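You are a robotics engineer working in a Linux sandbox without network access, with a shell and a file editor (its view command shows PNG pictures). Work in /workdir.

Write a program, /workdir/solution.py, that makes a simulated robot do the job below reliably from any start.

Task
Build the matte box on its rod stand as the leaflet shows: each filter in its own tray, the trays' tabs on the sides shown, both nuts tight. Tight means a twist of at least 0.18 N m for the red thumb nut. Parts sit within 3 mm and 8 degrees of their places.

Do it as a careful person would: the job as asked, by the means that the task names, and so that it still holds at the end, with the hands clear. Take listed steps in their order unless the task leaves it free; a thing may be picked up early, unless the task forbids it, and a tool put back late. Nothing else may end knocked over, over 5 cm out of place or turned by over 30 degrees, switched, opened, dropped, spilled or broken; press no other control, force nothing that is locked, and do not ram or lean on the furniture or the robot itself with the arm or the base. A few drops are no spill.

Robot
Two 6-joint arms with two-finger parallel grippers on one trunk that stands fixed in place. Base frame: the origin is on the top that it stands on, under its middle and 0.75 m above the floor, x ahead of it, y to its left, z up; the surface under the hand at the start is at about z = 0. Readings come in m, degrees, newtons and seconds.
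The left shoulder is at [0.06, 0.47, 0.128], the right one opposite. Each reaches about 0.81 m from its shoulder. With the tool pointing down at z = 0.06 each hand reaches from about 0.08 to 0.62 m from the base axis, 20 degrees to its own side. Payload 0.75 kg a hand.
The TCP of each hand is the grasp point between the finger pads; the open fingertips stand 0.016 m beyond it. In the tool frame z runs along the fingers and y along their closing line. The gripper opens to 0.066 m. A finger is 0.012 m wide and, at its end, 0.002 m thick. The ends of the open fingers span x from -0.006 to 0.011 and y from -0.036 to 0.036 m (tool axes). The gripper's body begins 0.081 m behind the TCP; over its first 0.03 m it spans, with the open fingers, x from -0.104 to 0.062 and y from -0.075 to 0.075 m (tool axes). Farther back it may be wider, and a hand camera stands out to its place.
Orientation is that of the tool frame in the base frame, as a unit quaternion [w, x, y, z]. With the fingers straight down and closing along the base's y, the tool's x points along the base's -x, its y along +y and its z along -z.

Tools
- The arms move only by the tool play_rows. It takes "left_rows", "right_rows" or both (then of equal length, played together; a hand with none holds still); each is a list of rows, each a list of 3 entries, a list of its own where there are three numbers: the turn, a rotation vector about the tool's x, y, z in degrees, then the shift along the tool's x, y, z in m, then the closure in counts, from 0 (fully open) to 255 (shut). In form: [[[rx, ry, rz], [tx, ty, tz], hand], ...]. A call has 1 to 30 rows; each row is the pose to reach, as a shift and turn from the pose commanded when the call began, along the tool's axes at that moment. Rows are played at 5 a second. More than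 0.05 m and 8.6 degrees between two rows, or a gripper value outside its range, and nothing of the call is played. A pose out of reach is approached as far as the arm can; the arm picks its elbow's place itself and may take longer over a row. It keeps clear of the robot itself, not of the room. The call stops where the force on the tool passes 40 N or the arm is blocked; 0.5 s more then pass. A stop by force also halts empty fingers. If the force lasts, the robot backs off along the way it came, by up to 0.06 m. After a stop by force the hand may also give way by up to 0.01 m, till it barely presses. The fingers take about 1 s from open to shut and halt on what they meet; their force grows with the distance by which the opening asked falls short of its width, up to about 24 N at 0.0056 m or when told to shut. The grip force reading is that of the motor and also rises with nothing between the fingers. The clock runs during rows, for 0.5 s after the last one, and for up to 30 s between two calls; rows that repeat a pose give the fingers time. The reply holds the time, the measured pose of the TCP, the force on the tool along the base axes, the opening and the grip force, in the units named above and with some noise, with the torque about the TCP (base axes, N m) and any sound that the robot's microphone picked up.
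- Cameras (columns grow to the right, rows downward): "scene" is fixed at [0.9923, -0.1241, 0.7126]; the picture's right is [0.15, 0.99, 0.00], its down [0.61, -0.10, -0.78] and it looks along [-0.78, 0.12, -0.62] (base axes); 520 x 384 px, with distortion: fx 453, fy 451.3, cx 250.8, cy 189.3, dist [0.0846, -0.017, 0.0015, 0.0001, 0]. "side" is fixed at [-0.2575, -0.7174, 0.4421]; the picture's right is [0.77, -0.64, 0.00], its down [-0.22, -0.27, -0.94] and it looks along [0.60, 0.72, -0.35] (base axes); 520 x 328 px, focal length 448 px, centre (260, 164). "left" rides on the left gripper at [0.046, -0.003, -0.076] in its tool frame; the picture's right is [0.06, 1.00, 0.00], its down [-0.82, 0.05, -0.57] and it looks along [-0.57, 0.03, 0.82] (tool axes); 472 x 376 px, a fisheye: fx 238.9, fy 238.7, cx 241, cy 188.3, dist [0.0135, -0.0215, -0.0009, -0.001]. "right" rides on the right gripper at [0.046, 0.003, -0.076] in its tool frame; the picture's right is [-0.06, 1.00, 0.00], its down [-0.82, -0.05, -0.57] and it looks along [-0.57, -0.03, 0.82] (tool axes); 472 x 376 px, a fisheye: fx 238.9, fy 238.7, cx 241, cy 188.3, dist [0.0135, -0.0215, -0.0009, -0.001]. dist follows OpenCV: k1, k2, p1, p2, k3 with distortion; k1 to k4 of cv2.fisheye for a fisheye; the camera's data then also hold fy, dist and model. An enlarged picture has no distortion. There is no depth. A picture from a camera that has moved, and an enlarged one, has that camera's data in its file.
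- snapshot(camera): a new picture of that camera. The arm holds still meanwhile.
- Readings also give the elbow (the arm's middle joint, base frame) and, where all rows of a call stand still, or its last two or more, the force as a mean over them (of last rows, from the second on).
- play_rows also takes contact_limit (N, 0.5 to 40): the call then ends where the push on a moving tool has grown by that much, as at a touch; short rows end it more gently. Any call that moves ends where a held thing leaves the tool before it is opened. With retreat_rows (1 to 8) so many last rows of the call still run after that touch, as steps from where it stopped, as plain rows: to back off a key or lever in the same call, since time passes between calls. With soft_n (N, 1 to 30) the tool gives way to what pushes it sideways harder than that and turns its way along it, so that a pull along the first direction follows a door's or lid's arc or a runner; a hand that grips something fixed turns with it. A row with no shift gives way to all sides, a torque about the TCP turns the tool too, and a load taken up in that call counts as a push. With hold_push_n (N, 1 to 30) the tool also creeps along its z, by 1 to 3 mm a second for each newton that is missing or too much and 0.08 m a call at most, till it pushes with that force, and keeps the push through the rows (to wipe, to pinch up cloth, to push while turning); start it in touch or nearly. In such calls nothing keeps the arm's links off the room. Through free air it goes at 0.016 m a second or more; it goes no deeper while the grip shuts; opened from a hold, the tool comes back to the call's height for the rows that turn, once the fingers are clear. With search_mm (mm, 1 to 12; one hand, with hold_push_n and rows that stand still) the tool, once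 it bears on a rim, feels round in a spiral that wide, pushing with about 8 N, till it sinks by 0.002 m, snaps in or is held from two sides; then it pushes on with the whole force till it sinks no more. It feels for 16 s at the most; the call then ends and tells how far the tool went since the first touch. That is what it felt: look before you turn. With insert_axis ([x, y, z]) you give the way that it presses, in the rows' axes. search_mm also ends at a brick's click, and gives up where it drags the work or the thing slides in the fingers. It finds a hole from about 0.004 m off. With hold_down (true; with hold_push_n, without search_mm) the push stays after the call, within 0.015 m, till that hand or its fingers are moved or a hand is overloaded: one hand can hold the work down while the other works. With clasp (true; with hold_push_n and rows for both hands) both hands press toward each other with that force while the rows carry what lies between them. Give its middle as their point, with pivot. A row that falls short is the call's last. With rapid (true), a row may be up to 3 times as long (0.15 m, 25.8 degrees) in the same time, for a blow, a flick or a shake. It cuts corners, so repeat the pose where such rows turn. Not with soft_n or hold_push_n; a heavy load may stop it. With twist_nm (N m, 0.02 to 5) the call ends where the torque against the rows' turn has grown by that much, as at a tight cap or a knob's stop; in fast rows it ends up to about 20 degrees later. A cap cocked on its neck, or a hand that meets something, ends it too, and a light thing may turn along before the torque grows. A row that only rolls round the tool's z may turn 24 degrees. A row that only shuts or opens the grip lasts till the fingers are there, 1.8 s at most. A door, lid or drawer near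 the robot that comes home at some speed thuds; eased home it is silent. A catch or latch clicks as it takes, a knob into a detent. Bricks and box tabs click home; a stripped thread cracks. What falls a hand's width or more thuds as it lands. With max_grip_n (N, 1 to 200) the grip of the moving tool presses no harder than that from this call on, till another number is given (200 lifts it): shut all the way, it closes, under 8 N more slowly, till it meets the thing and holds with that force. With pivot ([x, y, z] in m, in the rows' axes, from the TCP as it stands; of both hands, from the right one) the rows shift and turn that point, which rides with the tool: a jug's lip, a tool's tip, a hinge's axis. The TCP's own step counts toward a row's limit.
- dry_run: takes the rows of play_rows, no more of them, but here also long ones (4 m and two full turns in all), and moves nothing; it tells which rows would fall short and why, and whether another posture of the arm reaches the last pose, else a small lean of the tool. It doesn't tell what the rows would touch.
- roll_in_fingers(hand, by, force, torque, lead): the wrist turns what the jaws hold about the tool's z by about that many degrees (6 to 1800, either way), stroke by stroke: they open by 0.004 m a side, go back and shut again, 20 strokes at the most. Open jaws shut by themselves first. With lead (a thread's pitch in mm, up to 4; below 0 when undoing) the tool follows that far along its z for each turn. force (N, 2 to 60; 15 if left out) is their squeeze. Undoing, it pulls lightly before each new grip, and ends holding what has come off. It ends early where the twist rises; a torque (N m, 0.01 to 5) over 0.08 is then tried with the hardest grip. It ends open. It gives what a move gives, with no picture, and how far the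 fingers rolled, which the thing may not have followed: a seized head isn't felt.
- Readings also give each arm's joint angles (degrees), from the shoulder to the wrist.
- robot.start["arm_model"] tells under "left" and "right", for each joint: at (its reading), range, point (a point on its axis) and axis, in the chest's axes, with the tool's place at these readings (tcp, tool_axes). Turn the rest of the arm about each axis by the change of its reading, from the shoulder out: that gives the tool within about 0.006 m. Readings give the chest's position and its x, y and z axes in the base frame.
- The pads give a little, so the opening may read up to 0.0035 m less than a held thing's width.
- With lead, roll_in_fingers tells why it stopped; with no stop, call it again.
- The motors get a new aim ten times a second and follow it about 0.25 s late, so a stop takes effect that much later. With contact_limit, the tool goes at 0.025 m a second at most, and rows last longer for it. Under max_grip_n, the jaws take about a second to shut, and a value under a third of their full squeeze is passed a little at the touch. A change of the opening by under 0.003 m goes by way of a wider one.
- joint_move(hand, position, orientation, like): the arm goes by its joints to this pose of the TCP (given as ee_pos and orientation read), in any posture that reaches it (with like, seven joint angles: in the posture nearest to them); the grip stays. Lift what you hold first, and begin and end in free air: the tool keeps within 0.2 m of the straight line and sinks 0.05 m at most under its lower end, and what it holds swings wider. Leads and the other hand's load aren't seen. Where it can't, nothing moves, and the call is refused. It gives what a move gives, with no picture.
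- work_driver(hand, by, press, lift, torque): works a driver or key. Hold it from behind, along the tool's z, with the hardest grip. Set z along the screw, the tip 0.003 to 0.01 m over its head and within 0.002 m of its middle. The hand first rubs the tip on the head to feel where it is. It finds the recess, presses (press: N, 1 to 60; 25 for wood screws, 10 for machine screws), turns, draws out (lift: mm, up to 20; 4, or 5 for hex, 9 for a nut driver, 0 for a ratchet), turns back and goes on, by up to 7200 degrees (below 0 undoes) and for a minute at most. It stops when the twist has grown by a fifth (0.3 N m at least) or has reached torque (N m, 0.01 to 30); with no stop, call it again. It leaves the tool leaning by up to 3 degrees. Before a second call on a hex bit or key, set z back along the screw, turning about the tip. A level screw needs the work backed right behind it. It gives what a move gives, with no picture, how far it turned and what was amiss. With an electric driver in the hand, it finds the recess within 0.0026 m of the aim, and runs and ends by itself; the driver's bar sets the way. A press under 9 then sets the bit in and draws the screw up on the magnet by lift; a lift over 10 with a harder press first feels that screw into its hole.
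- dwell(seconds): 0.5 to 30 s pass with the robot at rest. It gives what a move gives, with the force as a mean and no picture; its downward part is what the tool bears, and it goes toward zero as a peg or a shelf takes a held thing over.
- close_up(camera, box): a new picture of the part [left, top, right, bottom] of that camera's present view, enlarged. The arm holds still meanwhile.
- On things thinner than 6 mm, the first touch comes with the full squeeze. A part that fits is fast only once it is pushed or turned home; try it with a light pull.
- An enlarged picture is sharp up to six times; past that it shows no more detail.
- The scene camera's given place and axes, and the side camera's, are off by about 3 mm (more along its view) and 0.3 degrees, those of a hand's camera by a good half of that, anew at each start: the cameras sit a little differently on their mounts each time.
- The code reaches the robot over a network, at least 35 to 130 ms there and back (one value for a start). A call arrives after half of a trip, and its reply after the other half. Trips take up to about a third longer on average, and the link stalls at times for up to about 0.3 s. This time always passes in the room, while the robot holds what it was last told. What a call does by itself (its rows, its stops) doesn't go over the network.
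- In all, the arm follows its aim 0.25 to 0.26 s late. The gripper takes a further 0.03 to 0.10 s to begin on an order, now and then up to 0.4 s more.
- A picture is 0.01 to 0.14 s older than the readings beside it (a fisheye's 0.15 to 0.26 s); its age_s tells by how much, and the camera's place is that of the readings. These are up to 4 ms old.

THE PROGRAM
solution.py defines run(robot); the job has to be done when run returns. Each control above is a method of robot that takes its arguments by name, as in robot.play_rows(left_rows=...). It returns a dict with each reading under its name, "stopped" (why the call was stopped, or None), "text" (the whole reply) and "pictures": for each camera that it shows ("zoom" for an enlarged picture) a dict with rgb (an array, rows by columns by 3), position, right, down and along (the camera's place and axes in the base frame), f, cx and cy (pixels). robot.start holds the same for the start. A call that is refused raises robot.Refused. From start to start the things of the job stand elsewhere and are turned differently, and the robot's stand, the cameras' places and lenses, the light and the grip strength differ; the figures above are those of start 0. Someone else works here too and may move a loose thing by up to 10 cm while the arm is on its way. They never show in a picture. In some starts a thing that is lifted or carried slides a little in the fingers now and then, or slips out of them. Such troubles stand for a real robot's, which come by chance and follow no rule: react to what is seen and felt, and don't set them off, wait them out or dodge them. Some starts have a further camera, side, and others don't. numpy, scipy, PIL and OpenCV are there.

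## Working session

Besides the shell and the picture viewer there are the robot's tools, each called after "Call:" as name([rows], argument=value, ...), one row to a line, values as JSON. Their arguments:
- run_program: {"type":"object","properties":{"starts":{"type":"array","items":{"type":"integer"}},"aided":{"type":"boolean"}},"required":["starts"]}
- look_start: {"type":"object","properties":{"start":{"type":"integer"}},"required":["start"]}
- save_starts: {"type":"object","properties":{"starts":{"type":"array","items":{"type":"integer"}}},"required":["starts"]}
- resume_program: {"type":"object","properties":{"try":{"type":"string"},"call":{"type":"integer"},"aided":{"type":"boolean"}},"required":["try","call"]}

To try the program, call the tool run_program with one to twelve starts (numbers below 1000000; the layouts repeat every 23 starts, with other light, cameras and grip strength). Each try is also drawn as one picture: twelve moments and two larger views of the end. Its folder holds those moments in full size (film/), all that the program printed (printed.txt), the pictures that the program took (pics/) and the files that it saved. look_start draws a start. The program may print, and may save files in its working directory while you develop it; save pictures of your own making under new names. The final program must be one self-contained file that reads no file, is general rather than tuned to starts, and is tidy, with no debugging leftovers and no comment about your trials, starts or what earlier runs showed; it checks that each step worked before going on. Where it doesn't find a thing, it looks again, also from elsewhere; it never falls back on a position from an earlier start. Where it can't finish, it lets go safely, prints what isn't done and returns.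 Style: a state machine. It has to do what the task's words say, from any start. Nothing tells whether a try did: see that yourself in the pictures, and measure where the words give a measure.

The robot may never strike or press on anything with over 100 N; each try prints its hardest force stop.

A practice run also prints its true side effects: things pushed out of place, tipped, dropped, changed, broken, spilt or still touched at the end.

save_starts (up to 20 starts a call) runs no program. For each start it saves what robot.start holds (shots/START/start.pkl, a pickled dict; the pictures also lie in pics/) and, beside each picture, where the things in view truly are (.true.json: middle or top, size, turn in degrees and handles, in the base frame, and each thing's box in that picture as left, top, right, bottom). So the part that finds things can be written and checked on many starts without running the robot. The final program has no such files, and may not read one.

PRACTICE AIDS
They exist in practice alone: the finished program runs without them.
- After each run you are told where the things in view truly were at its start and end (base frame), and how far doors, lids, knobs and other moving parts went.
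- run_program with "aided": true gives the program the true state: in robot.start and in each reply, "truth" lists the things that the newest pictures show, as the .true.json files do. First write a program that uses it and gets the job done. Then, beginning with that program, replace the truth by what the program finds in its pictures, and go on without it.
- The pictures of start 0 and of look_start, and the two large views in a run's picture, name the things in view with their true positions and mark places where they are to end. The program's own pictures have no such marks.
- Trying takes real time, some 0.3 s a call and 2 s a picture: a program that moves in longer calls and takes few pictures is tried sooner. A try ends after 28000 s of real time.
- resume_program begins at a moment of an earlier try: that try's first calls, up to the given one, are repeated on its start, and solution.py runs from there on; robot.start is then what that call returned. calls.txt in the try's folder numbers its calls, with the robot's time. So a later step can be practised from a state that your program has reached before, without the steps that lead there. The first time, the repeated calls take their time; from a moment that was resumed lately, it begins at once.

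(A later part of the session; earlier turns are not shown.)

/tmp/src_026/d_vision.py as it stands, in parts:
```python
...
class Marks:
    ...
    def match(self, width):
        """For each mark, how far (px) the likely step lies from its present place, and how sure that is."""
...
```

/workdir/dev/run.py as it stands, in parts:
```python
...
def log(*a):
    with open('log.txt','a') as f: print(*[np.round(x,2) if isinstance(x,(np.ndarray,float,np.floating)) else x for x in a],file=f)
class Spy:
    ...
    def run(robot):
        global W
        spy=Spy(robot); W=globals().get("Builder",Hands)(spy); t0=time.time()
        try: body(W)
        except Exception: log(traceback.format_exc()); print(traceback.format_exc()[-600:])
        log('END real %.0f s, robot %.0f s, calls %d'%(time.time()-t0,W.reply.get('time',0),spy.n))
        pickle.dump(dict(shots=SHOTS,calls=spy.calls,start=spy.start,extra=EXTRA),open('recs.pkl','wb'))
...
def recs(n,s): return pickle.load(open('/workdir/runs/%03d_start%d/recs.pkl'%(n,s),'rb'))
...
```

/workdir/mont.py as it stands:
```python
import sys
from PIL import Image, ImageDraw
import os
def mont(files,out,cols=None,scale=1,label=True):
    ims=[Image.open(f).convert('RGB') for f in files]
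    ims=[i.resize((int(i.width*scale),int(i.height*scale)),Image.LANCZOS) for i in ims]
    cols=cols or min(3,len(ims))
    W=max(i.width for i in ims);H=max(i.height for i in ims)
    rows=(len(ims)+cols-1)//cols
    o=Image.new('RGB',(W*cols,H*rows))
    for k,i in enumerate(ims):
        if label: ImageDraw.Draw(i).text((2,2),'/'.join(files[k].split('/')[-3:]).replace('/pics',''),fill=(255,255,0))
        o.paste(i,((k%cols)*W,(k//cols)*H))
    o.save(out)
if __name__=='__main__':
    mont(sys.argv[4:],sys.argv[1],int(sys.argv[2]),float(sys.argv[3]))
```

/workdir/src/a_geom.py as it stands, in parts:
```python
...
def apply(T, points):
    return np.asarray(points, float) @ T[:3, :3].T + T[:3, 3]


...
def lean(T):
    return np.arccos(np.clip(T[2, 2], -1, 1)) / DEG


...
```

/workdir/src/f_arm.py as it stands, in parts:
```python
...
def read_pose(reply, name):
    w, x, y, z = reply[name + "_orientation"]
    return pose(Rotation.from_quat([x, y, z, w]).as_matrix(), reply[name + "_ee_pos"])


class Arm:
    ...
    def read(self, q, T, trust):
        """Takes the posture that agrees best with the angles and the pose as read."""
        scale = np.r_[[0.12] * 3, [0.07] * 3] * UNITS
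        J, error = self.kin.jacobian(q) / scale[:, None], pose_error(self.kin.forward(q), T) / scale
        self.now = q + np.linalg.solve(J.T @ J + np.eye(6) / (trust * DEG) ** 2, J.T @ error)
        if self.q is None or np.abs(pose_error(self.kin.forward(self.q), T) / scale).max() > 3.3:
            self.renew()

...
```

```bash
cd /workdir; cat > dev/t1.py <<'EOF'
exec(open('/workdir/dev/run.py').read())
import re
for s in (11,14,5,8):
    c=recs(31,s)['calls']; k=0; print('start',s)
    for l in open('runs/031_start%d/log.txt'%s):
        if l.startswith('   swing'): k=0; arm=l.split()[2]; print(' ',l.strip())
        m=re.match(r'\s+tighten #(\d+) \S+ twist (\S+) push (\S+).*?nut in tool \[(.*?)\].*?BELIEF \[(.*?)\]',l)
        if m:
            k+=1
            if k in (3,5,7):
                r=c[int(m[1])-1][2]; R=read_pose(r,arm)[:3,:3]; r0=c[int(m[1])-2][2]; r1=c[int(m[1])+1][2]
                print('    ',m[2],'in tool',m[4],'| err',m[5],'| w %.1f'%(r[arm+'_width']*1e3),'F',np.round(r[arm+'_ft_force']@R,0),'before',np.round(r0[arm+'_ft_force']@R,0),'M',np.round(r[arm+'_wrist_torque']@R,2),'before',np.round(r0[arm+'_wrist_torque']@R,2))
EOF
python3 dev/t1.py | sed 's/  */ /g'
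```

```text
start 11
 swing #139 left 20 395 315
 0.48 in tool -0.66 -0.76 0.89 | err -0.1 -0.1 -1. | w 24.3 F [ 4. -9. -2.] before [-2. 2. 0.] M [ 0.05 0.08 -0.48] before [-0.01 0.05 0.03]
 0.43 in tool -1.36 -0.76 0.58 | err -0.1 -0.1 -1. | w 24.3 F [ 7. -11. -2.] before [-5. 7. 1.] M [-0.23 0.01 -0.43] before [0.05 0.07 0.01]
 0.41 in tool -1.37 -0.66 1.66 | err -0.1 -0.1 -1. | w 24.3 F [ 5. -7. -1.] before [-3. 6. 1.] M [ 0.02 0.09 -0.41] before [-0.02 0.11 0.02]
start 14
 swing #143 right -14 180 115
 0.43 in tool 0.54 -0.01 -0.64 | err -0.1 -0.3 -0.6 | w 24.6 F [ 1. -2. -1.] before [-6. -2. -2.] M [-0.09 0.09 -0.43] before [0.06 0.06 0.09]
 0.31 in tool 0.02 0.07 0.17 | err -0.1 -0.3 -0.6 | w 24.4 F [11. 4. 3.] before [ 2. -1. -0.] M [ 0.28 -0.15 -0.31] before [ 0.07 -0.17 -0.01]
 0.36 in tool -0.21 -0.12 0.21 | err -0.1 -0.3 -0.6 | w 24.4 F [12. 4. 3.] before [-4. -3. -1.] M [ 0.23 -0.13 -0.36] before [ 0.12 0.1 -0.01]
 swing #378 left 20 75 -5
 0.23 in tool 0.23 0.46 -0.99 | err -0.1 -0.3 -1.1 | w 25.0 F [ 9. -9. -3.] before [-6. 4. 1.] M [-0.23 0. -0.23] before [ 0.31 0.12 -0.03]
 0.18 in tool -0.43 0.58 -1.75 | err -0.1 -0.3 -1.1 | w 25.0 F [ 4. -4. -2.] before [ 3. -1. -1.] M [-0.07 0.08 -0.18] before [-0.14 -0.09 0.03]
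 0.26 in tool -1.2 0.41 -1.98 | err -0.1 -0.3 -1.1 | w 24.8 F [10. -8. -4.] before [-8. 5. 0.] M [-0.19 -0.03 -0.26] before [ 0.14 0.22 -0.03]
 swing #470 left 20 75 -5
 0.24 in tool -1.51 -1.4 -0.11 | err -0.4 -0.3 -1.4 | w 24.8 F [ 8. -6. -3.] before [-0. 1. 1.] M [-0.2 -0.01 -0.24] before [0.03 0.11 0.01]
 0.30 in tool -1.07 -1.16 -0.27 | err -0.4 -0.3 -1.4 | w 24.8 F [ 8. -7. -4.] before [-4. 3. 1.] M [-0.11 -0.03 -0.3 ] before [0.08 0.14 0.03]
start 5
 swing #232 left 20 80 0
 0.20 in tool 1.52 1.25 1.44 | err 0.3 -0.4 -1.2 | w 24.4 F [ 5. -7. -2.] before [-4. 3. -1.] M [-0.32 -0.01 -0.2 ] before [ 0.12 0.14 -0.03]
 0.22 in tool -1.3 1.32 -0.31 | err 0.3 -0.4 -1.2 | w 24.4 F [ 6. -9. -3.] before [-0. 0. 0.] M [-0.3 0.02 -0.22] before [-0.08 -0.05 0.02]
 0.22 in tool -1.66 1.34 -1. | err 0.3 -0.4 -1.2 | w 24.4 F [ 6. -9. -2.] before [-2. 2. 0.] M [-0.25 -0.01 -0.22] before [0.18 0.07 0.04]
 swing #510 left 20 80 5
 0.16 in tool -0.46 0.94 -0.96 | err 0. -0.4 -0.7 | w 25.0 F [ 6. -7. -2.] before [ 3. -2. -1.] M [-0.12 -0.03 -0.16] before [-0.1 -0.07 0.14]
 0.12 in tool -0.15 0.92 -1.02 | err 0. -0.4 -0.7 | w 25.0 F [ 6. -8. -3.] before [-4. 3. 1.] M [-0.12 -0.04 -0.12] before [0.06 0.16 0.03]
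 0.14 in tool -0.44 0.99 -1.19 | err 0. -0.4 -0.7 | w 25.0 F [ 5. -8. -3.] before [-1. -0. -0.] M [-0.18 -0.01 -0.14] before [-0.08 -0.12 0.01]
 swing #642 left 20 80 0
 0.16 in tool -0.42 0.75 -0.8 | err -0.1 -0.4 -0.7 | w 24.8 F [ 5. -8. -3.] before [ 0. -1. 0.] M [-0.18 -0. -0.16] before [-0.18 0.04 0.03]
 0.17 in tool -0.78 1.03 -0.89 | err -0.1 -0.4 -0.7 | w 24.8 F [ 4. -7. -3.] before [-1. 1. 1.] M [-0.05 -0.02 -0.17] before [-0.07 -0. 0.02]
 0.13 in tool -0.25 0.91 -0.71 | err -0.1 -0.4 -0.7 | w 24.8 F [ 5. -7. -3.] before [-3. 4. 2.] M [-0.03 -0.03 -0.13] before [-0.05 0.18 0.03]
 swing #786 left 20 80 5
 0.15 in tool -1.31 0.07 -0.85 | err -1.1 -0.1 -1.1 | w 25.0 F [ 7. -9. -2.] before [ 2. -1. -0.] M [-0.16 -0.02 -0.15] before [-0.1 -0.05 0.01]
 0.15 in tool -0.87 0.04 -0.74 | err -1.1 -0.1 -1.1 | w 25.0 F [ 5. -8. -1.] before [-1. 1. 1.] M [-0.19 -0.05 -0.15] before [-0.07 -0.06 0.05]
 0.17 in tool -0.87 0.13 -0.22 | err -1.1 -0.1 -1.1 | w 25.0 F [ 6. -7. -2.] before [-4. 4. 2.] M [-0.21 -0.02 -0.17] before [ 0.15 0.09 -0. ]
 swing #905 left 20 315 235
 0.19 in tool -1.34 0.86 -1.04 | err 0.3 0.1 -0.8 | w 24.4 F [ 6. -5. -3.] before [ 1. 0. -1.] M [-0.31 -0.01 -0.19] before [-0.03 -0.09 0.04]
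 0.20 in tool -1.37 0.98 -0.82 | err 0.3 0.1 -0.8 | w 24.4 F [ 7. -5. -3.] before [-1. 1. 2.] M [-0.06 0.02 -0.2 ] before [-0.01 -0.06 -0.02]
 0.19 in tool -0.13 0.96 -0.64 | err 0.3 0.1 -0.8 | w 24.4 F [ 6. -6. -3.] before [-4. 2. 1.] M [-0.21 -0.03 -0.19] before [ 0.1 0.06 -0.02]
start 8
 swing #130 right -14 180 110
 0.16 in tool 0.16 -1.28 0. | err 0.1 -0.1 -0.4 | w 24.9 F [14. 5. 4.] before [-5. -1. -2.] M [ 0.21 -0.11 -0.16] before [-0.13 0.06 -0.11]
 0.21 in tool -0.23 -1.43 0.3 | err 0.1 -0.1 -0.4 | w 24.9 F [10. 4. 2.] before [-5. -1. -1.] M [ 0.01 -0.02 -0.21] before [-0.01 0.01 -0. ]
 0.20 in tool 0.35 -1.21 1.17 | err 0.1 -0.1 -0.4 | w 24.9 F [14. 5. 3.] before [2. 2. 0.] M [ 0.15 -0.12 -0.2 ] before [ 0.05 -0.17 0.09]
 swing #401 left 20 270 190
 0.12 in tool 1.81 1.41 -0.33 | err 0.3 -0.2 -0.7 | w 24.9 F [10. -8. -4.] before [ 4. -3. -2.] M [-0.17 0.02 -0.12] before [-0.07 -0.13 -0.02]
 0.16 in tool 0.2 1.5 0.22 | err 0.3 -0.2 -0.7 | w 24.9 F [ 9. -8. -4.] before [-5. 2. -1.] M [-0.16 -0.01 -0.16] before [ 0.1 0.14 -0.09]
 0.12 in tool -0.49 1.47 -1.82 | err 0.3 -0.2 -0.7 | w 24.9 F [ 4. -4. -4.] before [-2. 2. 2.] M [-0.08 0.12 -0.12] before [-0.09 -0.03 0.06]
 swing #589 left 20 270 190
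 0.17 in tool -0.04 1.85 -1.17 | err 0. -0.2 -1.1 | w 24.9 F [ 8. -7. -3.] before [-3. 2. 1.] M [-0.25 -0.05 -0.17] before [ 0.05 0.1 -0.04]
 0.16 in tool 0.32 1.87 -1.35 | err 0. -0.2 -1.1 | w 24.9 F [11. -9. -4.] before [-6. 4. 2.] M [-0.27 -0.04 -0.16] before [0.07 0.13 0.01]
 0.22 in tool 1.38 1.73 -1.76 | err 0. -0.2 -1.1 | w 24.9 F [10. -8. -4.] before [-9. 6. 1.] M [-0.18 -0.01 -0.22] before [0.19 0.04 0.01]
```

```bash
cd /workdir; sed -n '/== FIT first nut #92/,/== CHECK first nut/p' runs/031_start5/log.txt | grep -E "pecked|hover|lowered" | sed 's/  */ /g' | awk '{printf "%s | ", $0} END {print ""}' | sed 's/hover/h/g; s/pecked/\nP/g' | cut -c1-260 | head -16; echo; for s in 14 8 11 5; do grep -cE "pecked" runs/031_start$s/log.txt;  done; grep -B6 -A1 "missed the" runs/031_start5/log.txt | cut -c1-190; grep -B4 "missed the" runs/029_start0/log.txt | cut -c1-190
```

```text
 h #102 [-0.15 1.14 -0.45] |  h #103 [ 0.25 -1.1 0.25] |  h #108 [-0.94 0.89 -1.51] |  h #109 [-0.69 0.32 -0.99] |  
P #110 [0. 0.] [ 1.83 -1.8 0.98] |  h #112 [-0.18 -1.62 0.46] |  h #113 [2.97 0.07 0.28] |  h #118 [-0.29 0.49 -2.11] |  h #119 [0.69 0.41 1.98] |  h #120 [-0.07 -0.18 0.31] |  
P #121 [1.6 0. ] [ 3.19 -3.2 -0.26] |  h #123 [0.38 0.3 1.17] |  h #128 [ 1.07 -0.16 -0.28] |  h #129 [-1.41 0.4 -0.3 ] |  h #130 [ 0.83 -1.22 1.87] |  
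P #131 [-1.6 0. ] [0.03 0. 0.01] |  h #133 [ 1.94 -0.51 1.75] |  h #134 [-0.21 0.52 -0.45] |  h #139 [-0.44 0.37 0.17] |  
P #140 [ 0. -1.6] [-0.29 -2.47 0.73] |  h #142 [-1.82 -0.32 0.43] |  h #143 [ 0.29 0.03 -0.47] |  h #148 [ 0.99 1.11 -0.84] |  h #149 [ 0.61 -0.32 1.13] |  
P #150 [0. 1.6] [ 2.72 -0.72 0.57] |  h #152 [ 0.22 -1.05 1.01] |  h #153 [-0.33 -0.74 -0.01] |  h #158 [-0.52 0.98 -0.92] |  h #159 [ 0.5 0.06 -0.05] |  
P #160 [ 1.6 -1.6] [ 1.25 -4.09 0.67] |  h #162 [-0.69 -0.54 -0.48] |  h #167 [-0.65 -0.57 -0.41] |  
P #168 [-1.6 1.6] [1.96 0.49 0.82] |  h #170 [ 0.88 -1.69 1.03] |  h #171 [-1.17 0.46 -1.13] |  h #176 [-0.23 -0.22 -0.38] |  
P #177 [-1.6 -1.6] [-1.1 -1.39 0.58] |  h #179 [-0.31 0.69 -0.43] |  h #184 [-0.56 0.58 -1.55] |  h #185 [ 0.49 -0.72 0.97] |  h #186 [ 0.54 -0.12 0.05] |  
P #187 [1.6 1.6] [ 3.16 -1.39 0.34] |  h #196 [-0.47 -0.39 1.22] |  h #201 [-1.3 1.42 0.65] |  h #202 [ 0.59 0.28 -0.01] |  
P #203 [0. 0.] [ 2.06 -1.49 0.6 ] |  h #205 [ 0.67 -0.52 0.46] |  h #210 [0.24 0.07 0.89] |  
P #211 [1.6 0. ] [ 3.15 -3.41 0.33] |  h #213 [0.55 0.52 0.06] |  h #218 [ 1.38 0.58 -0.04] |  h #219 [-0.56 -0.23 0.3 ] |  
P #220 [-1.6 0. ] [-0.98 0.74 -4.71] |  lowered #225 7.0 [-1.22 1.62 -1.04] [-3.0, 4.9, 1.4] | 

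10
12
3
23
== PLAN yellow tray #1107 t 2194 real 3647 cpu 264
   leg yellow tray fit left lean -36 merit 13.0 goal (-107.1 -20.0 46.3 h90 l0.3) 
== TAKE yellow tray #1107 t 2194 real 3647 cpu 264
   measure yellow tray #1111 pics 192-193 l0.74/392 merit 0.73>0.82 moved [-0.  -0.5 -0.   0.2  0.1  0.1] sd 0.37 0.20  TRUE-BELIEF [-0.7 -0.1 -0. ] yaw 90.0 tilt 0
   reach #1115 [ 1.32 -0.94  1.46 -0.28 -0.04 -0.07] [-0.4  -0.01 -0.42 -0.01  0.12  0.02]
   gripped #1116 31.2 22.0 [-0.61  0.1  -0.68  0.08  0.2  -0.03]
   SETBACK #1118 TAKE the fingers missed the yellow tray
== RECOVER yellow tray #1118 t 2220 real 3669 cpu 266
   leg blue tray fit right lean -24 merit 13.4 goal (-111.0 -6.9 46.8 h-90 l0.2) 
== TAKE blue tray #500 t 1126 real 1923 cpu 144
   measure blue tray #505 pics 105-106 r0.68/580 merit 0.78>0.78 moved [-0.4 -0.9 -0.1 -0.1  0.4 -0.1] sd 0.51 0.25  TRUE-BELIEF [0.8 0.  0.2] yaw -90.0 tilt 0
   reach #509 [-2.53  0.29 -0.6   0.01 -0.24  0.18] [-2.45  0.47 -3.78 -0.21  0.61  0.03]
   SETBACK #510 TAKE the fingers missed the blue tray
```

```bash
cd /workdir; cat > dev/t1.py <<'EOF'
exec(open('/workdir/dev/run.py').read())
import re
r=recs(31,5); c=r['calls']; sh=r['shots']
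for l in open('runs/031_start5/log.txt'):
    m=re.match(r'\s+measure first nut #(\d+) pics (\d+)-',l)
    if m and 100<int(m[1])<233:
        n=int(m[1]); T=sh[int(m[2])]['things']['first nut'][1]
        t=[x for x in c[n-1][2]['truth'] if x['name']=='red thumb nut']; mid=apply(T,NUT.middle)+(.355,-.07,.011)
        t=min(t,key=lambda x:np.linalg.norm(x['centre']-mid))
        print(n,'belief',np.round(mid*1e3,1),'true',np.array(t['centre'])*1e3,'tilt',t['tilt'],'%.1f'%lean(T))
EOF
python3 dev/t1.py; python3 mont.py view/a.png 4 0.45 runs/031_start5/ov0{36,37,40,41,88,89,92,93}.png
```

```text
101 belief [275.8 -23.3 100.8] true [276. -24.  99.] tilt 0 0.0
107 belief [272.3 -27.   82.2] true [272. -28.  81.] tilt 0 0.3
117 belief [275.  -30.   82.1] true [275. -30.  82.] tilt 1 0.6
127 belief [274.  -25.2  83.8] true [274. -25.  83.] tilt 6 5.9
138 belief [271.8 -25.5  82. ] true [272. -26.  81.] tilt 1 0.9
147 belief [275.  -26.7  81.6] true [275. -27.  81.] tilt 1 0.8
157 belief [270.8 -28.3  81.8] true [271. -29.  81.] tilt 1 0.4
166 belief [274.1 -25.2  82.3] true [274. -26.  81.] tilt 1 0.6
175 belief [271.2 -24.3  81.6] true [271. -25.  81.] tilt 1 0.2
183 belief [274.7 -27.7  81.6] true [274. -28.  81.] tilt 1 1.1
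195 belief [273.4 -24.7  98.4] true [273. -25.  98.] tilt 1 1.2
200 belief [272.9 -26.5  83.4] true [273. -27.  83.] tilt 0 0.3
209 belief [273.  -28.7  82.4] true [273. -29.  82.] tilt 1 0.3
217 belief [274.4 -25.2  83. ] true [274. -25.  82.] tilt 3 3.0
224 belief [272.7 -24.4  73.3] true [272. -25.  73.] tilt 0 0.2
232 belief [273.1 -25.   70.2] true [273. -25.  70.] tilt 0 0.4
```

View /workdir/view/a.png

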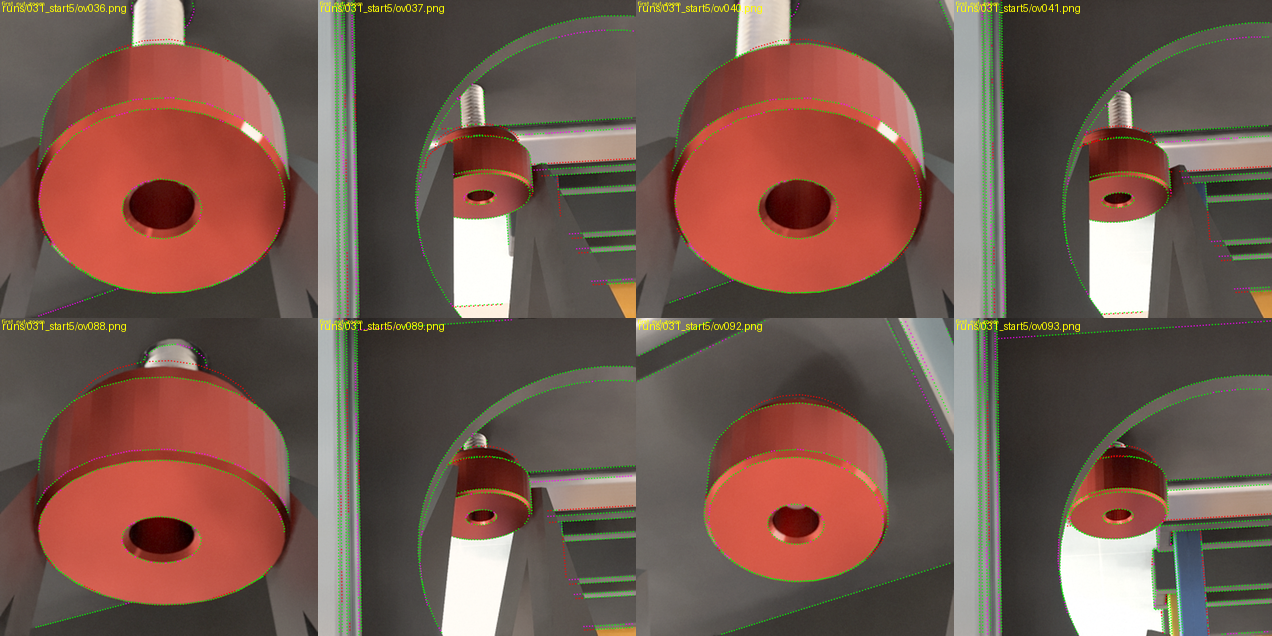

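```bash
cd /workdir; wc -l src/*.py; cat solution.py; cat dev/b.py
```

```text
    98 src/a_geom.py
   159 src/b_solid.py
    62 src/c_models.py
   373 src/d_vision.py
    76 src/e_kin.py
   231 src/f_arm.py
   316 src/g_world.py
   232 src/gg_find.py
   319 src/h_plan.py
   326 src/i_skills.py
   199 src/j_builder.py
  2391 total
exec(open('/workdir/dev/b.py').read())
def meter(w,sw,thr,sign):
    arm=sw.arm; a=sw.middle+sign*14
    w.sweep(sw,a); w.grip(arm,0.0)
    ok=w.follow(arm,sw.arc(a,a-sign*28,2.0),rest=False,onward=True,twist_nm=thr); sw.at=a-sign*28
    r=w.reply; tq=-(r[arm.name+'_wrist_torque']@read_pose(r,arm.name)[:3,2])
    w.grip(arm,sw.grip.opening); w.call('snapshot',camera=arm.name)
    log('METER',sign,thr,'free' if ok else 'FIRED '+r['stopped'][:110],'reading %.2f'%tq,true_of(w.seat.thing))
    if not ok:
        w.withdraw(arm,sw.grip.opening); w.anchor(arm); T=sw.tool(sw.middle); sw.at=sw.middle
        w.slide(arm,T@shift(0,0,-BACK_OFF)); w.reach(arm,T,-0.022*T[:3,2])
    return not ok
_tighten=Hands.tighten
def tighten(w,sw):
    ok=_tighten(w,sw)
    if not EXTRA.get('metered'):
        EXTRA['metered']=True
        for thr in (0.17,0.21,0.25,0.29):
            if not meter(w,sw,thr,1): break
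        for thr in (0.14,0.18,0.22,0.26):
            if not meter(w,sw,thr,-1): break
        ok=_tighten(w,sw)
    return ok
Hands.tighten=tighten
def patch(w):
    global TIGHT
    w.PATIENCE=4; TIGHT=True
    log('start',which(w))
run=build(patch=patch)
exec(open('/workdir/dev/run.py').read())
import io
G=globals()
def _names():
    d={}
    for k,v in G.items():
        if (isinstance(v,type) and v.__module__==Builder.__module__) or isinstance(v,Shape): d.setdefault(id(v),k)
    return d
class Pk(pickle.Pickler):
    def persistent_id(s,o):
        if isinstance(o,Spy): return 'spy'
        if isinstance(o,State): return 'State.'+o.name
        if isinstance(o,Grip): return None
        return s.names.get(id(o)) if isinstance(o,(type,Shape)) else None
class Un(pickle.Unpickler):
    def persistent_load(s,p): return s.spy if p=='spy' else eval(p,G)
def save_ck(w):
    with open('ck%04d.pkl'%w.robot.n,'wb') as f:
        p=Pk(f); p.names=_names(); p.dump(w)
def load_ck(path,spy):
    u=Un(open(path,'rb')); u.spy=spy; return u.load()
def ck(n,s,call,spy=None): return load_ck('/workdir/runs/%03d_start%d/ck%04d.pkl'%(n,s,call),spy)
NAMES={'housing':'filter housing','hood':'lens hood','flag':'top flag','blue tray':'blue filter tray','yellow tray':'yellow filter tray','grey filter':'grey square filter','orange filter':'orange square filter'}
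def true_of(thing):
    t=W.robot.truth
    if 'matte box kit board' not in t or thing.link is None: return ''
    b=np.array(t['matte box kit board']['centre'])*(1,1,0)+(0,0,.011)
    c=[t[n] for n in ([NAMES[thing.name]] if thing.name in NAMES else ['red thumb nut','red thumb nut2']) if n in t]
    if not c: return ''
    c=min(c,key=lambda c:np.linalg.norm(c['centre']-b-thing.middle))
    return 'TRUE-BELIEF %s yaw %s tilt %s'%(np.round((c['centre']-b-thing.middle)/MM,1),c['yaw'],c['tilt'])
def pz(T): return '(%.1f %.1f %.1f h%.0f l%.1f)'%(*(T[:3,3]/MM),heading(T),lean(T))
STOP=lambda w:False
TIGHT=False
def which(w):
    for n in range(40):
        s=pickle.load(open('/workdir/shots/%d/start.pkl'%n,'rb'))
        if np.abs(np.array(s['left_ee_pos'])-w.robot.start['left_ee_pos']).max()<0.001 and np.abs(np.array(s['right_ee_pos'])-w.robot.start['right_ee_pos']).max()<0.001: return n
def skip(w,*things): w.todo=[s for s in w.todo if s.thing not in things]
class Halt(BaseException): pass
SAVE=True; T00=time.time()
def note(*a):
    k=a[0]; n='#%d'%W.robot.n
    if k=='state':
        w=a[1]; save_ck(w); log('==',w.state.name,w.todo[0].thing.name if w.todo else '',n,'t %.0f real %.0f cpu %.0f'%(w.reply.get('time',0),time.time()-T00,time.process_time()))
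        if STOP(w): raise Halt
    elif k=='orient':
        p,f=a[1:]; p.quality=(round(float(f.merit()),2),f.support()[1])
        if W.state.name=='CALIBRATE' or (not p.sure and p.quality[1]>40): keep(p,'orient',SAVE); log('   orient',n,p.arm.name,'pic',len(SHOTS)-1,p.quality,'moved',pose_error(p.tool.expected,p.tool.T)/UNITS)
    elif k=='scan': keep(a[1],'scan',False); log('   scan',n,a[1].arm.name,'pic',len(SHOTS)-1,a[1].quality)
    elif k=='candidate': pass
    elif k=='coarse': EXTRA['coarse']=a[1].merit(a[2],1.22)
    elif k=='found':
        t,m,T=a[1:]; log('   found',t.name,m,pz(T) if T is not None else None,true_of(Thing(t.name,t.shape,T)))
    elif k=='nut':
        t,p,link,found=a[1:]; link.T=t.T; keep(p,'nut zoom',SAVE); log('   nut',n,'pic',len(SHOTS)-1,pz(t.T),' '.join('%.2f/%d'%(m,lean(T)) for m,T in sorted(found,key=lambda i:-i[0])[:7]),'flip %.2f'%found[1][0],true_of(t))
    elif k=='leg':
        l=a[1]; log('   leg',l.thing.name,l.kind,l.arm.name,'lean',l.grip.leaning,'merit %.1f'%l.merit,'goal',pz(l.goal),'then lean %d'%l.then.grip.leaning if l.then else '')
    elif k=='check': log('   check',a[1].name,a[2],pz(a[1].T),true_of(a[1]))
    elif k=='measure':
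        _,t,fit,pics,host=a; k0=len(SHOTS)
        for p in pics: keep(p,t.name+(' zoom' if p.model is None else ''),SAVE)
        sd=fit.spread(t.link) if t.link in fit.columns else np.zeros(6)
        log('   measure',t.name,n,'pics %d-%d'%(k0,len(SHOTS)-1),' '.join('%s%.2f/%d'%(p.arm.name[0],*p.quality) for p in pics if p.model),'merit %.2f>%.2f'%(EXTRA['coarse'],fit.merit(t.link,1.5)),'moved',np.round(tw(inv(t.link.expected)@t.link.T),1),'sd %.2f %.2f'%(sd[:3].max(),sd[3:].max()),
            'host %s'%np.round(tw(inv(host.link.expected)@host.link.T),1) if host else '',true_of(t) if not t.holder else '')
    elif k=='nut height': log('   nut height',n,'%.1f'%a[1],'housing',pz(a[2].T),'h %.2f'%heading(a[2].T),true_of(a[2]),'nut',true_of(W.seat.thing))
    elif k=='tighten':
        sw=a[4]; r=W.reply; y=''
        if TIGHT: W.call('snapshot',camera=sw.arm.name); y=true_of(W.seat.thing)
        log('   tighten',n,a[1],'twist %.2f push %.1f'%(a[2],a[3]),'w',r[sw.arm.name+'_width'],r[sw.arm.name+'_grip_force'],'nut in tool',(apply(inv(sw.arm.T)@W.seat.T,(0,0,.009))-PINCH)/MM,y)
    else: log('  ',k,n,*a[1:])
def build(resume=None,stop=None,patch=None):
    def run(robot):
        global W,STOP
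        spy=Spy(robot)
        if resume:
            W=ck(*resume,spy); spy.n=resume[2]
        else: W=Builder(spy)
        if stop: STOP=stop
        try:
            if patch: patch(W)
            W.run()
        except Halt: pass
        except Exception: log(traceback.format_exc()); print(traceback.format_exc()[-500:])
        log('END real %.0f s, robot %.0f s, calls %d'%(time.time()-T00,W.reply.get('time',0),spy.n))
        pickle.dump(dict(shots=SHOTS,calls=spy.calls,start=spy.start,extra=EXTRA),open('recs.pkl','wb'))
    return run
```

```bash
cd /workdir; cat src/j_builder.py
```

```text
# ---------------------------------------------------------------- the state machine

class State(Enum):
    CALIBRATE = auto()
    SURVEY = auto()
    PLAN = auto()
    TAKE = auto()
    REST = auto()
    PASS = auto()
    FIT = auto()
    CHECK = auto()
    PUSH_HOME = auto()
    SCREW = auto()
    PUT_ASIDE = auto()
    RECOVER = auto()
    FINISH = auto()
    END = auto()


class Builder(Hands):
    """Each state is a method of the same name that gives the next state."""

    PATIENCE = 8

    def __init__(self, robot):
        super().__init__(robot)
        self.todo, self.leg, self.eyes, self.inspected = seats_of(self), None, [], set()
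        self.state, self.setbacks, self.trouble = State.CALIBRATE, 0, None

    def run(self):
        while self.state is not State.END:
            note("state", self)
            try:
                self.state = getattr(self, "on_" + self.state.name.lower())()
            except (Setback, self.robot.Refused) as trouble:
                note("SETBACK", self.state.name, trouble)
                self.setbacks, self.trouble = self.setbacks + 1, trouble
                self.state = State.RECOVER if self.setbacks <= self.PATIENCE else State.FINISH

    @property
    def seat(self):
        return self.todo[0]

    def take_bearings(self, arm):
        """Looks at the stand and the racks from several sides; tells whether the arm's errors were found."""
        side, sure = np.sign(arm.kin.shoulder[1]), 0
        for azimuth, dip in ((60, 60), (25, 70), (85, 45), (45, 40), (110, 65)):
            wishes = [(-side * azimuth, dip + more, distance, 0) for more in (0, 10) for distance in (0.3, 0.34, 0.38)]
            if self.visit(arm, self.view_posture(arm, np.array([-0.125, 0.08, 0.04]), wishes)):
                sure += self.orient(arm).sure
            if sure == 2:
                return True
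        return False

    def on_calibrate(self):
        for arm in self.arms:
            self.fit_mount(arm)
        for base in self.find_board():
            self.rebase(base)
            if all(self.take_bearings(arm) for arm in self.arms):
                return State.SURVEY
        raise Setback("the kit's board wasn't found")

    def on_survey(self):
        for thing in self.everything:
            if thing.link is None and thing.last_seen is not None:
                x, y = thing.last_seen[:2]
                self.inspected.discard(thing)
                self.find([thing], (x - 0.17, x + 0.17, y - 0.17, y + 0.17))
        missing = [thing for thing in self.everything if thing.link is None]
        require(not missing or self.find(missing, BENCH), "not all parts were found")
        return State.PLAN

    def inspect(self, nut):
        if nut not in self.inspected:
            arm = self.look_at(nut, (50, 65, 80), (0.17, 0.22, 0.28))
            if arm is None or not self.posture_of_nut(arm, nut):
                nut.lose()
                raise Setback(f"the {nut.name} isn't where it was")
            self.inspected.add(nut)

    def on_plan(self):
        if not self.todo:
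            return State.FINISH
        seat, studs = self.seat, [seat for seat in self.todo if seat.thing.shape is NUT]
        if seat in studs and seat.engaged:
            return State.SCREW
        for stud in studs:
            self.inspect(stud.thing)
        if seat in studs and len(studs) == 2:
            self.pair_off(*studs)
        self.leg = self.plan(seat)
        if seat.thing is self.housing and self.leg.kind == "fit" and not seat.engaged:
            self.leg = self.out_of_the_way(seat, studs) or self.leg
        require(self.leg.grip is not None, f"no grip suits the {seat.thing.name}")
        note("leg", self.leg)
        return State.TAKE

    def on_take(self):
        leg = self.leg
        thing, expected = leg.thing, leg.thing.T
        if not self.approach(leg.arm, thing, leg.grip):
            thing.lose()
            raise Setback(f"the {thing.name} isn't where it was")
        distance, angle = gap(expected @ leg.grip.T, thing.T @ leg.grip.T)
        if distance > 0.008 or angle > 6:
            return State.PLAN
        self.close_on(leg.arm, thing, leg.grip)
        self.lift(leg.arm, leg.rise)
        return State[leg.kind.upper()]

    def on_rest(self):
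        self.set_down(self.leg.thing, self.leg.goal)
        return State.PLAN

    def on_pass(self):
        thing, then = self.leg.thing, self.leg.then
        self.hand_over(thing, self.leg.goal, then.arm, then.grip)
        self.leg = then
        return State.FIT

    def on_fit(self):
        self.seat.turn_to(self.leg.goal)
        self.eyes = self.fit_in(self.seat)
        return State.CHECK

    def on_check(self):
        seat, thing = self.seat, self.seat.thing
        released = inv(seat.host.T) @ seat.above(seat.height)
        thing.put(seat.above(seat.loose), seat.host)
        spots = None if thing.shape is NUT else seat.mates + seat.entry * UP
        if not self.measure(self.eyes, thing, GUIDED, spots, None if seat.host is self.stand else seat.host, [released]):
            thing.lose()
            raise Setback(f"the {thing.name} isn't in its place")
        note("check", thing, seat.offset(seat.loose).ravel() / MM)
        require(seat.engaged, f"the {thing.name} isn't in its guides")
        if thing.shape is NUT:
            return State.SCREW
        return self.tick_off() if seat.height < 2 * MM else State.PUSH_HOME

    def on_push_home(self):
        self.setbacks += 1
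        require(self.setbacks % 3, f"the {self.seat.thing.name} doesn't go down into its place")
        self.push_home(self.seat, self.leg.arm, self.leg.grip)
        return State.CHECK

    def on_screw(self):
        nut, swing = self.seat.thing, self.best_swing(self.seat)
        note("swing", swing.arm.name, swing.grip.leaning, swing.first, swing.last)
        require(swing.first - swing.last >= 25, f"there is no room to turn the {nut.name}")
        self.grip(swing.arm, swing.grip.opening)
        self.go(swing.arm, swing.arm.posture_for(swing.tool(swing.middle) @ shift(0, 0, -BACK_OFF), exact=False))
        self.gauge(swing)
        try:
            self.run_down(swing)
            tight = self.tighten(swing)
        finally:
            self.withdraw(swing.arm, swing.grip.opening)
        self.gauge(swing)
        require(tight and swing.height < 3 * MM, f"the {nut.name} isn't tight")
        return self.tick_off()

    def tick_off(self):
        self.todo.pop(0).thing.firm = True
        self.setbacks = 0
        return State.PLAN

    def on_recover(self):
        if not any(arm.fixes for arm in self.arms):
            return State.CALIBRATE
        for arm in self.arms:
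            self.check_hold(arm)
        if self.leg is None or not self.leg.thing.holder:
            return State.SURVEY
        return State.PUT_ASIDE if self.setbacks % 3 == 0 and self.leg.thing not in self.racks else State[self.leg.kind.upper()]

    def on_put_aside(self):
        self.put_aside(self.leg.thing)
        return State.PLAN

    def on_finish(self):
        for arm in self.arms:
            for way_out in (self.put_aside, self.let_down):
                with suppress(Setback, self.robot.Refused):
                    if self.held(arm) is not None:
                        way_out(self.held(arm))
            with suppress(self.robot.Refused):
                self.park(arm)
        if self.todo:
            print(f"Stopped: {self.trouble}. Not done: " + ", ".join(seat.thing.name for seat in self.todo) + ".")
        else:
            print("The matte box is built.")
        return State.END


def run(robot):
    Builder(robot).run()
```

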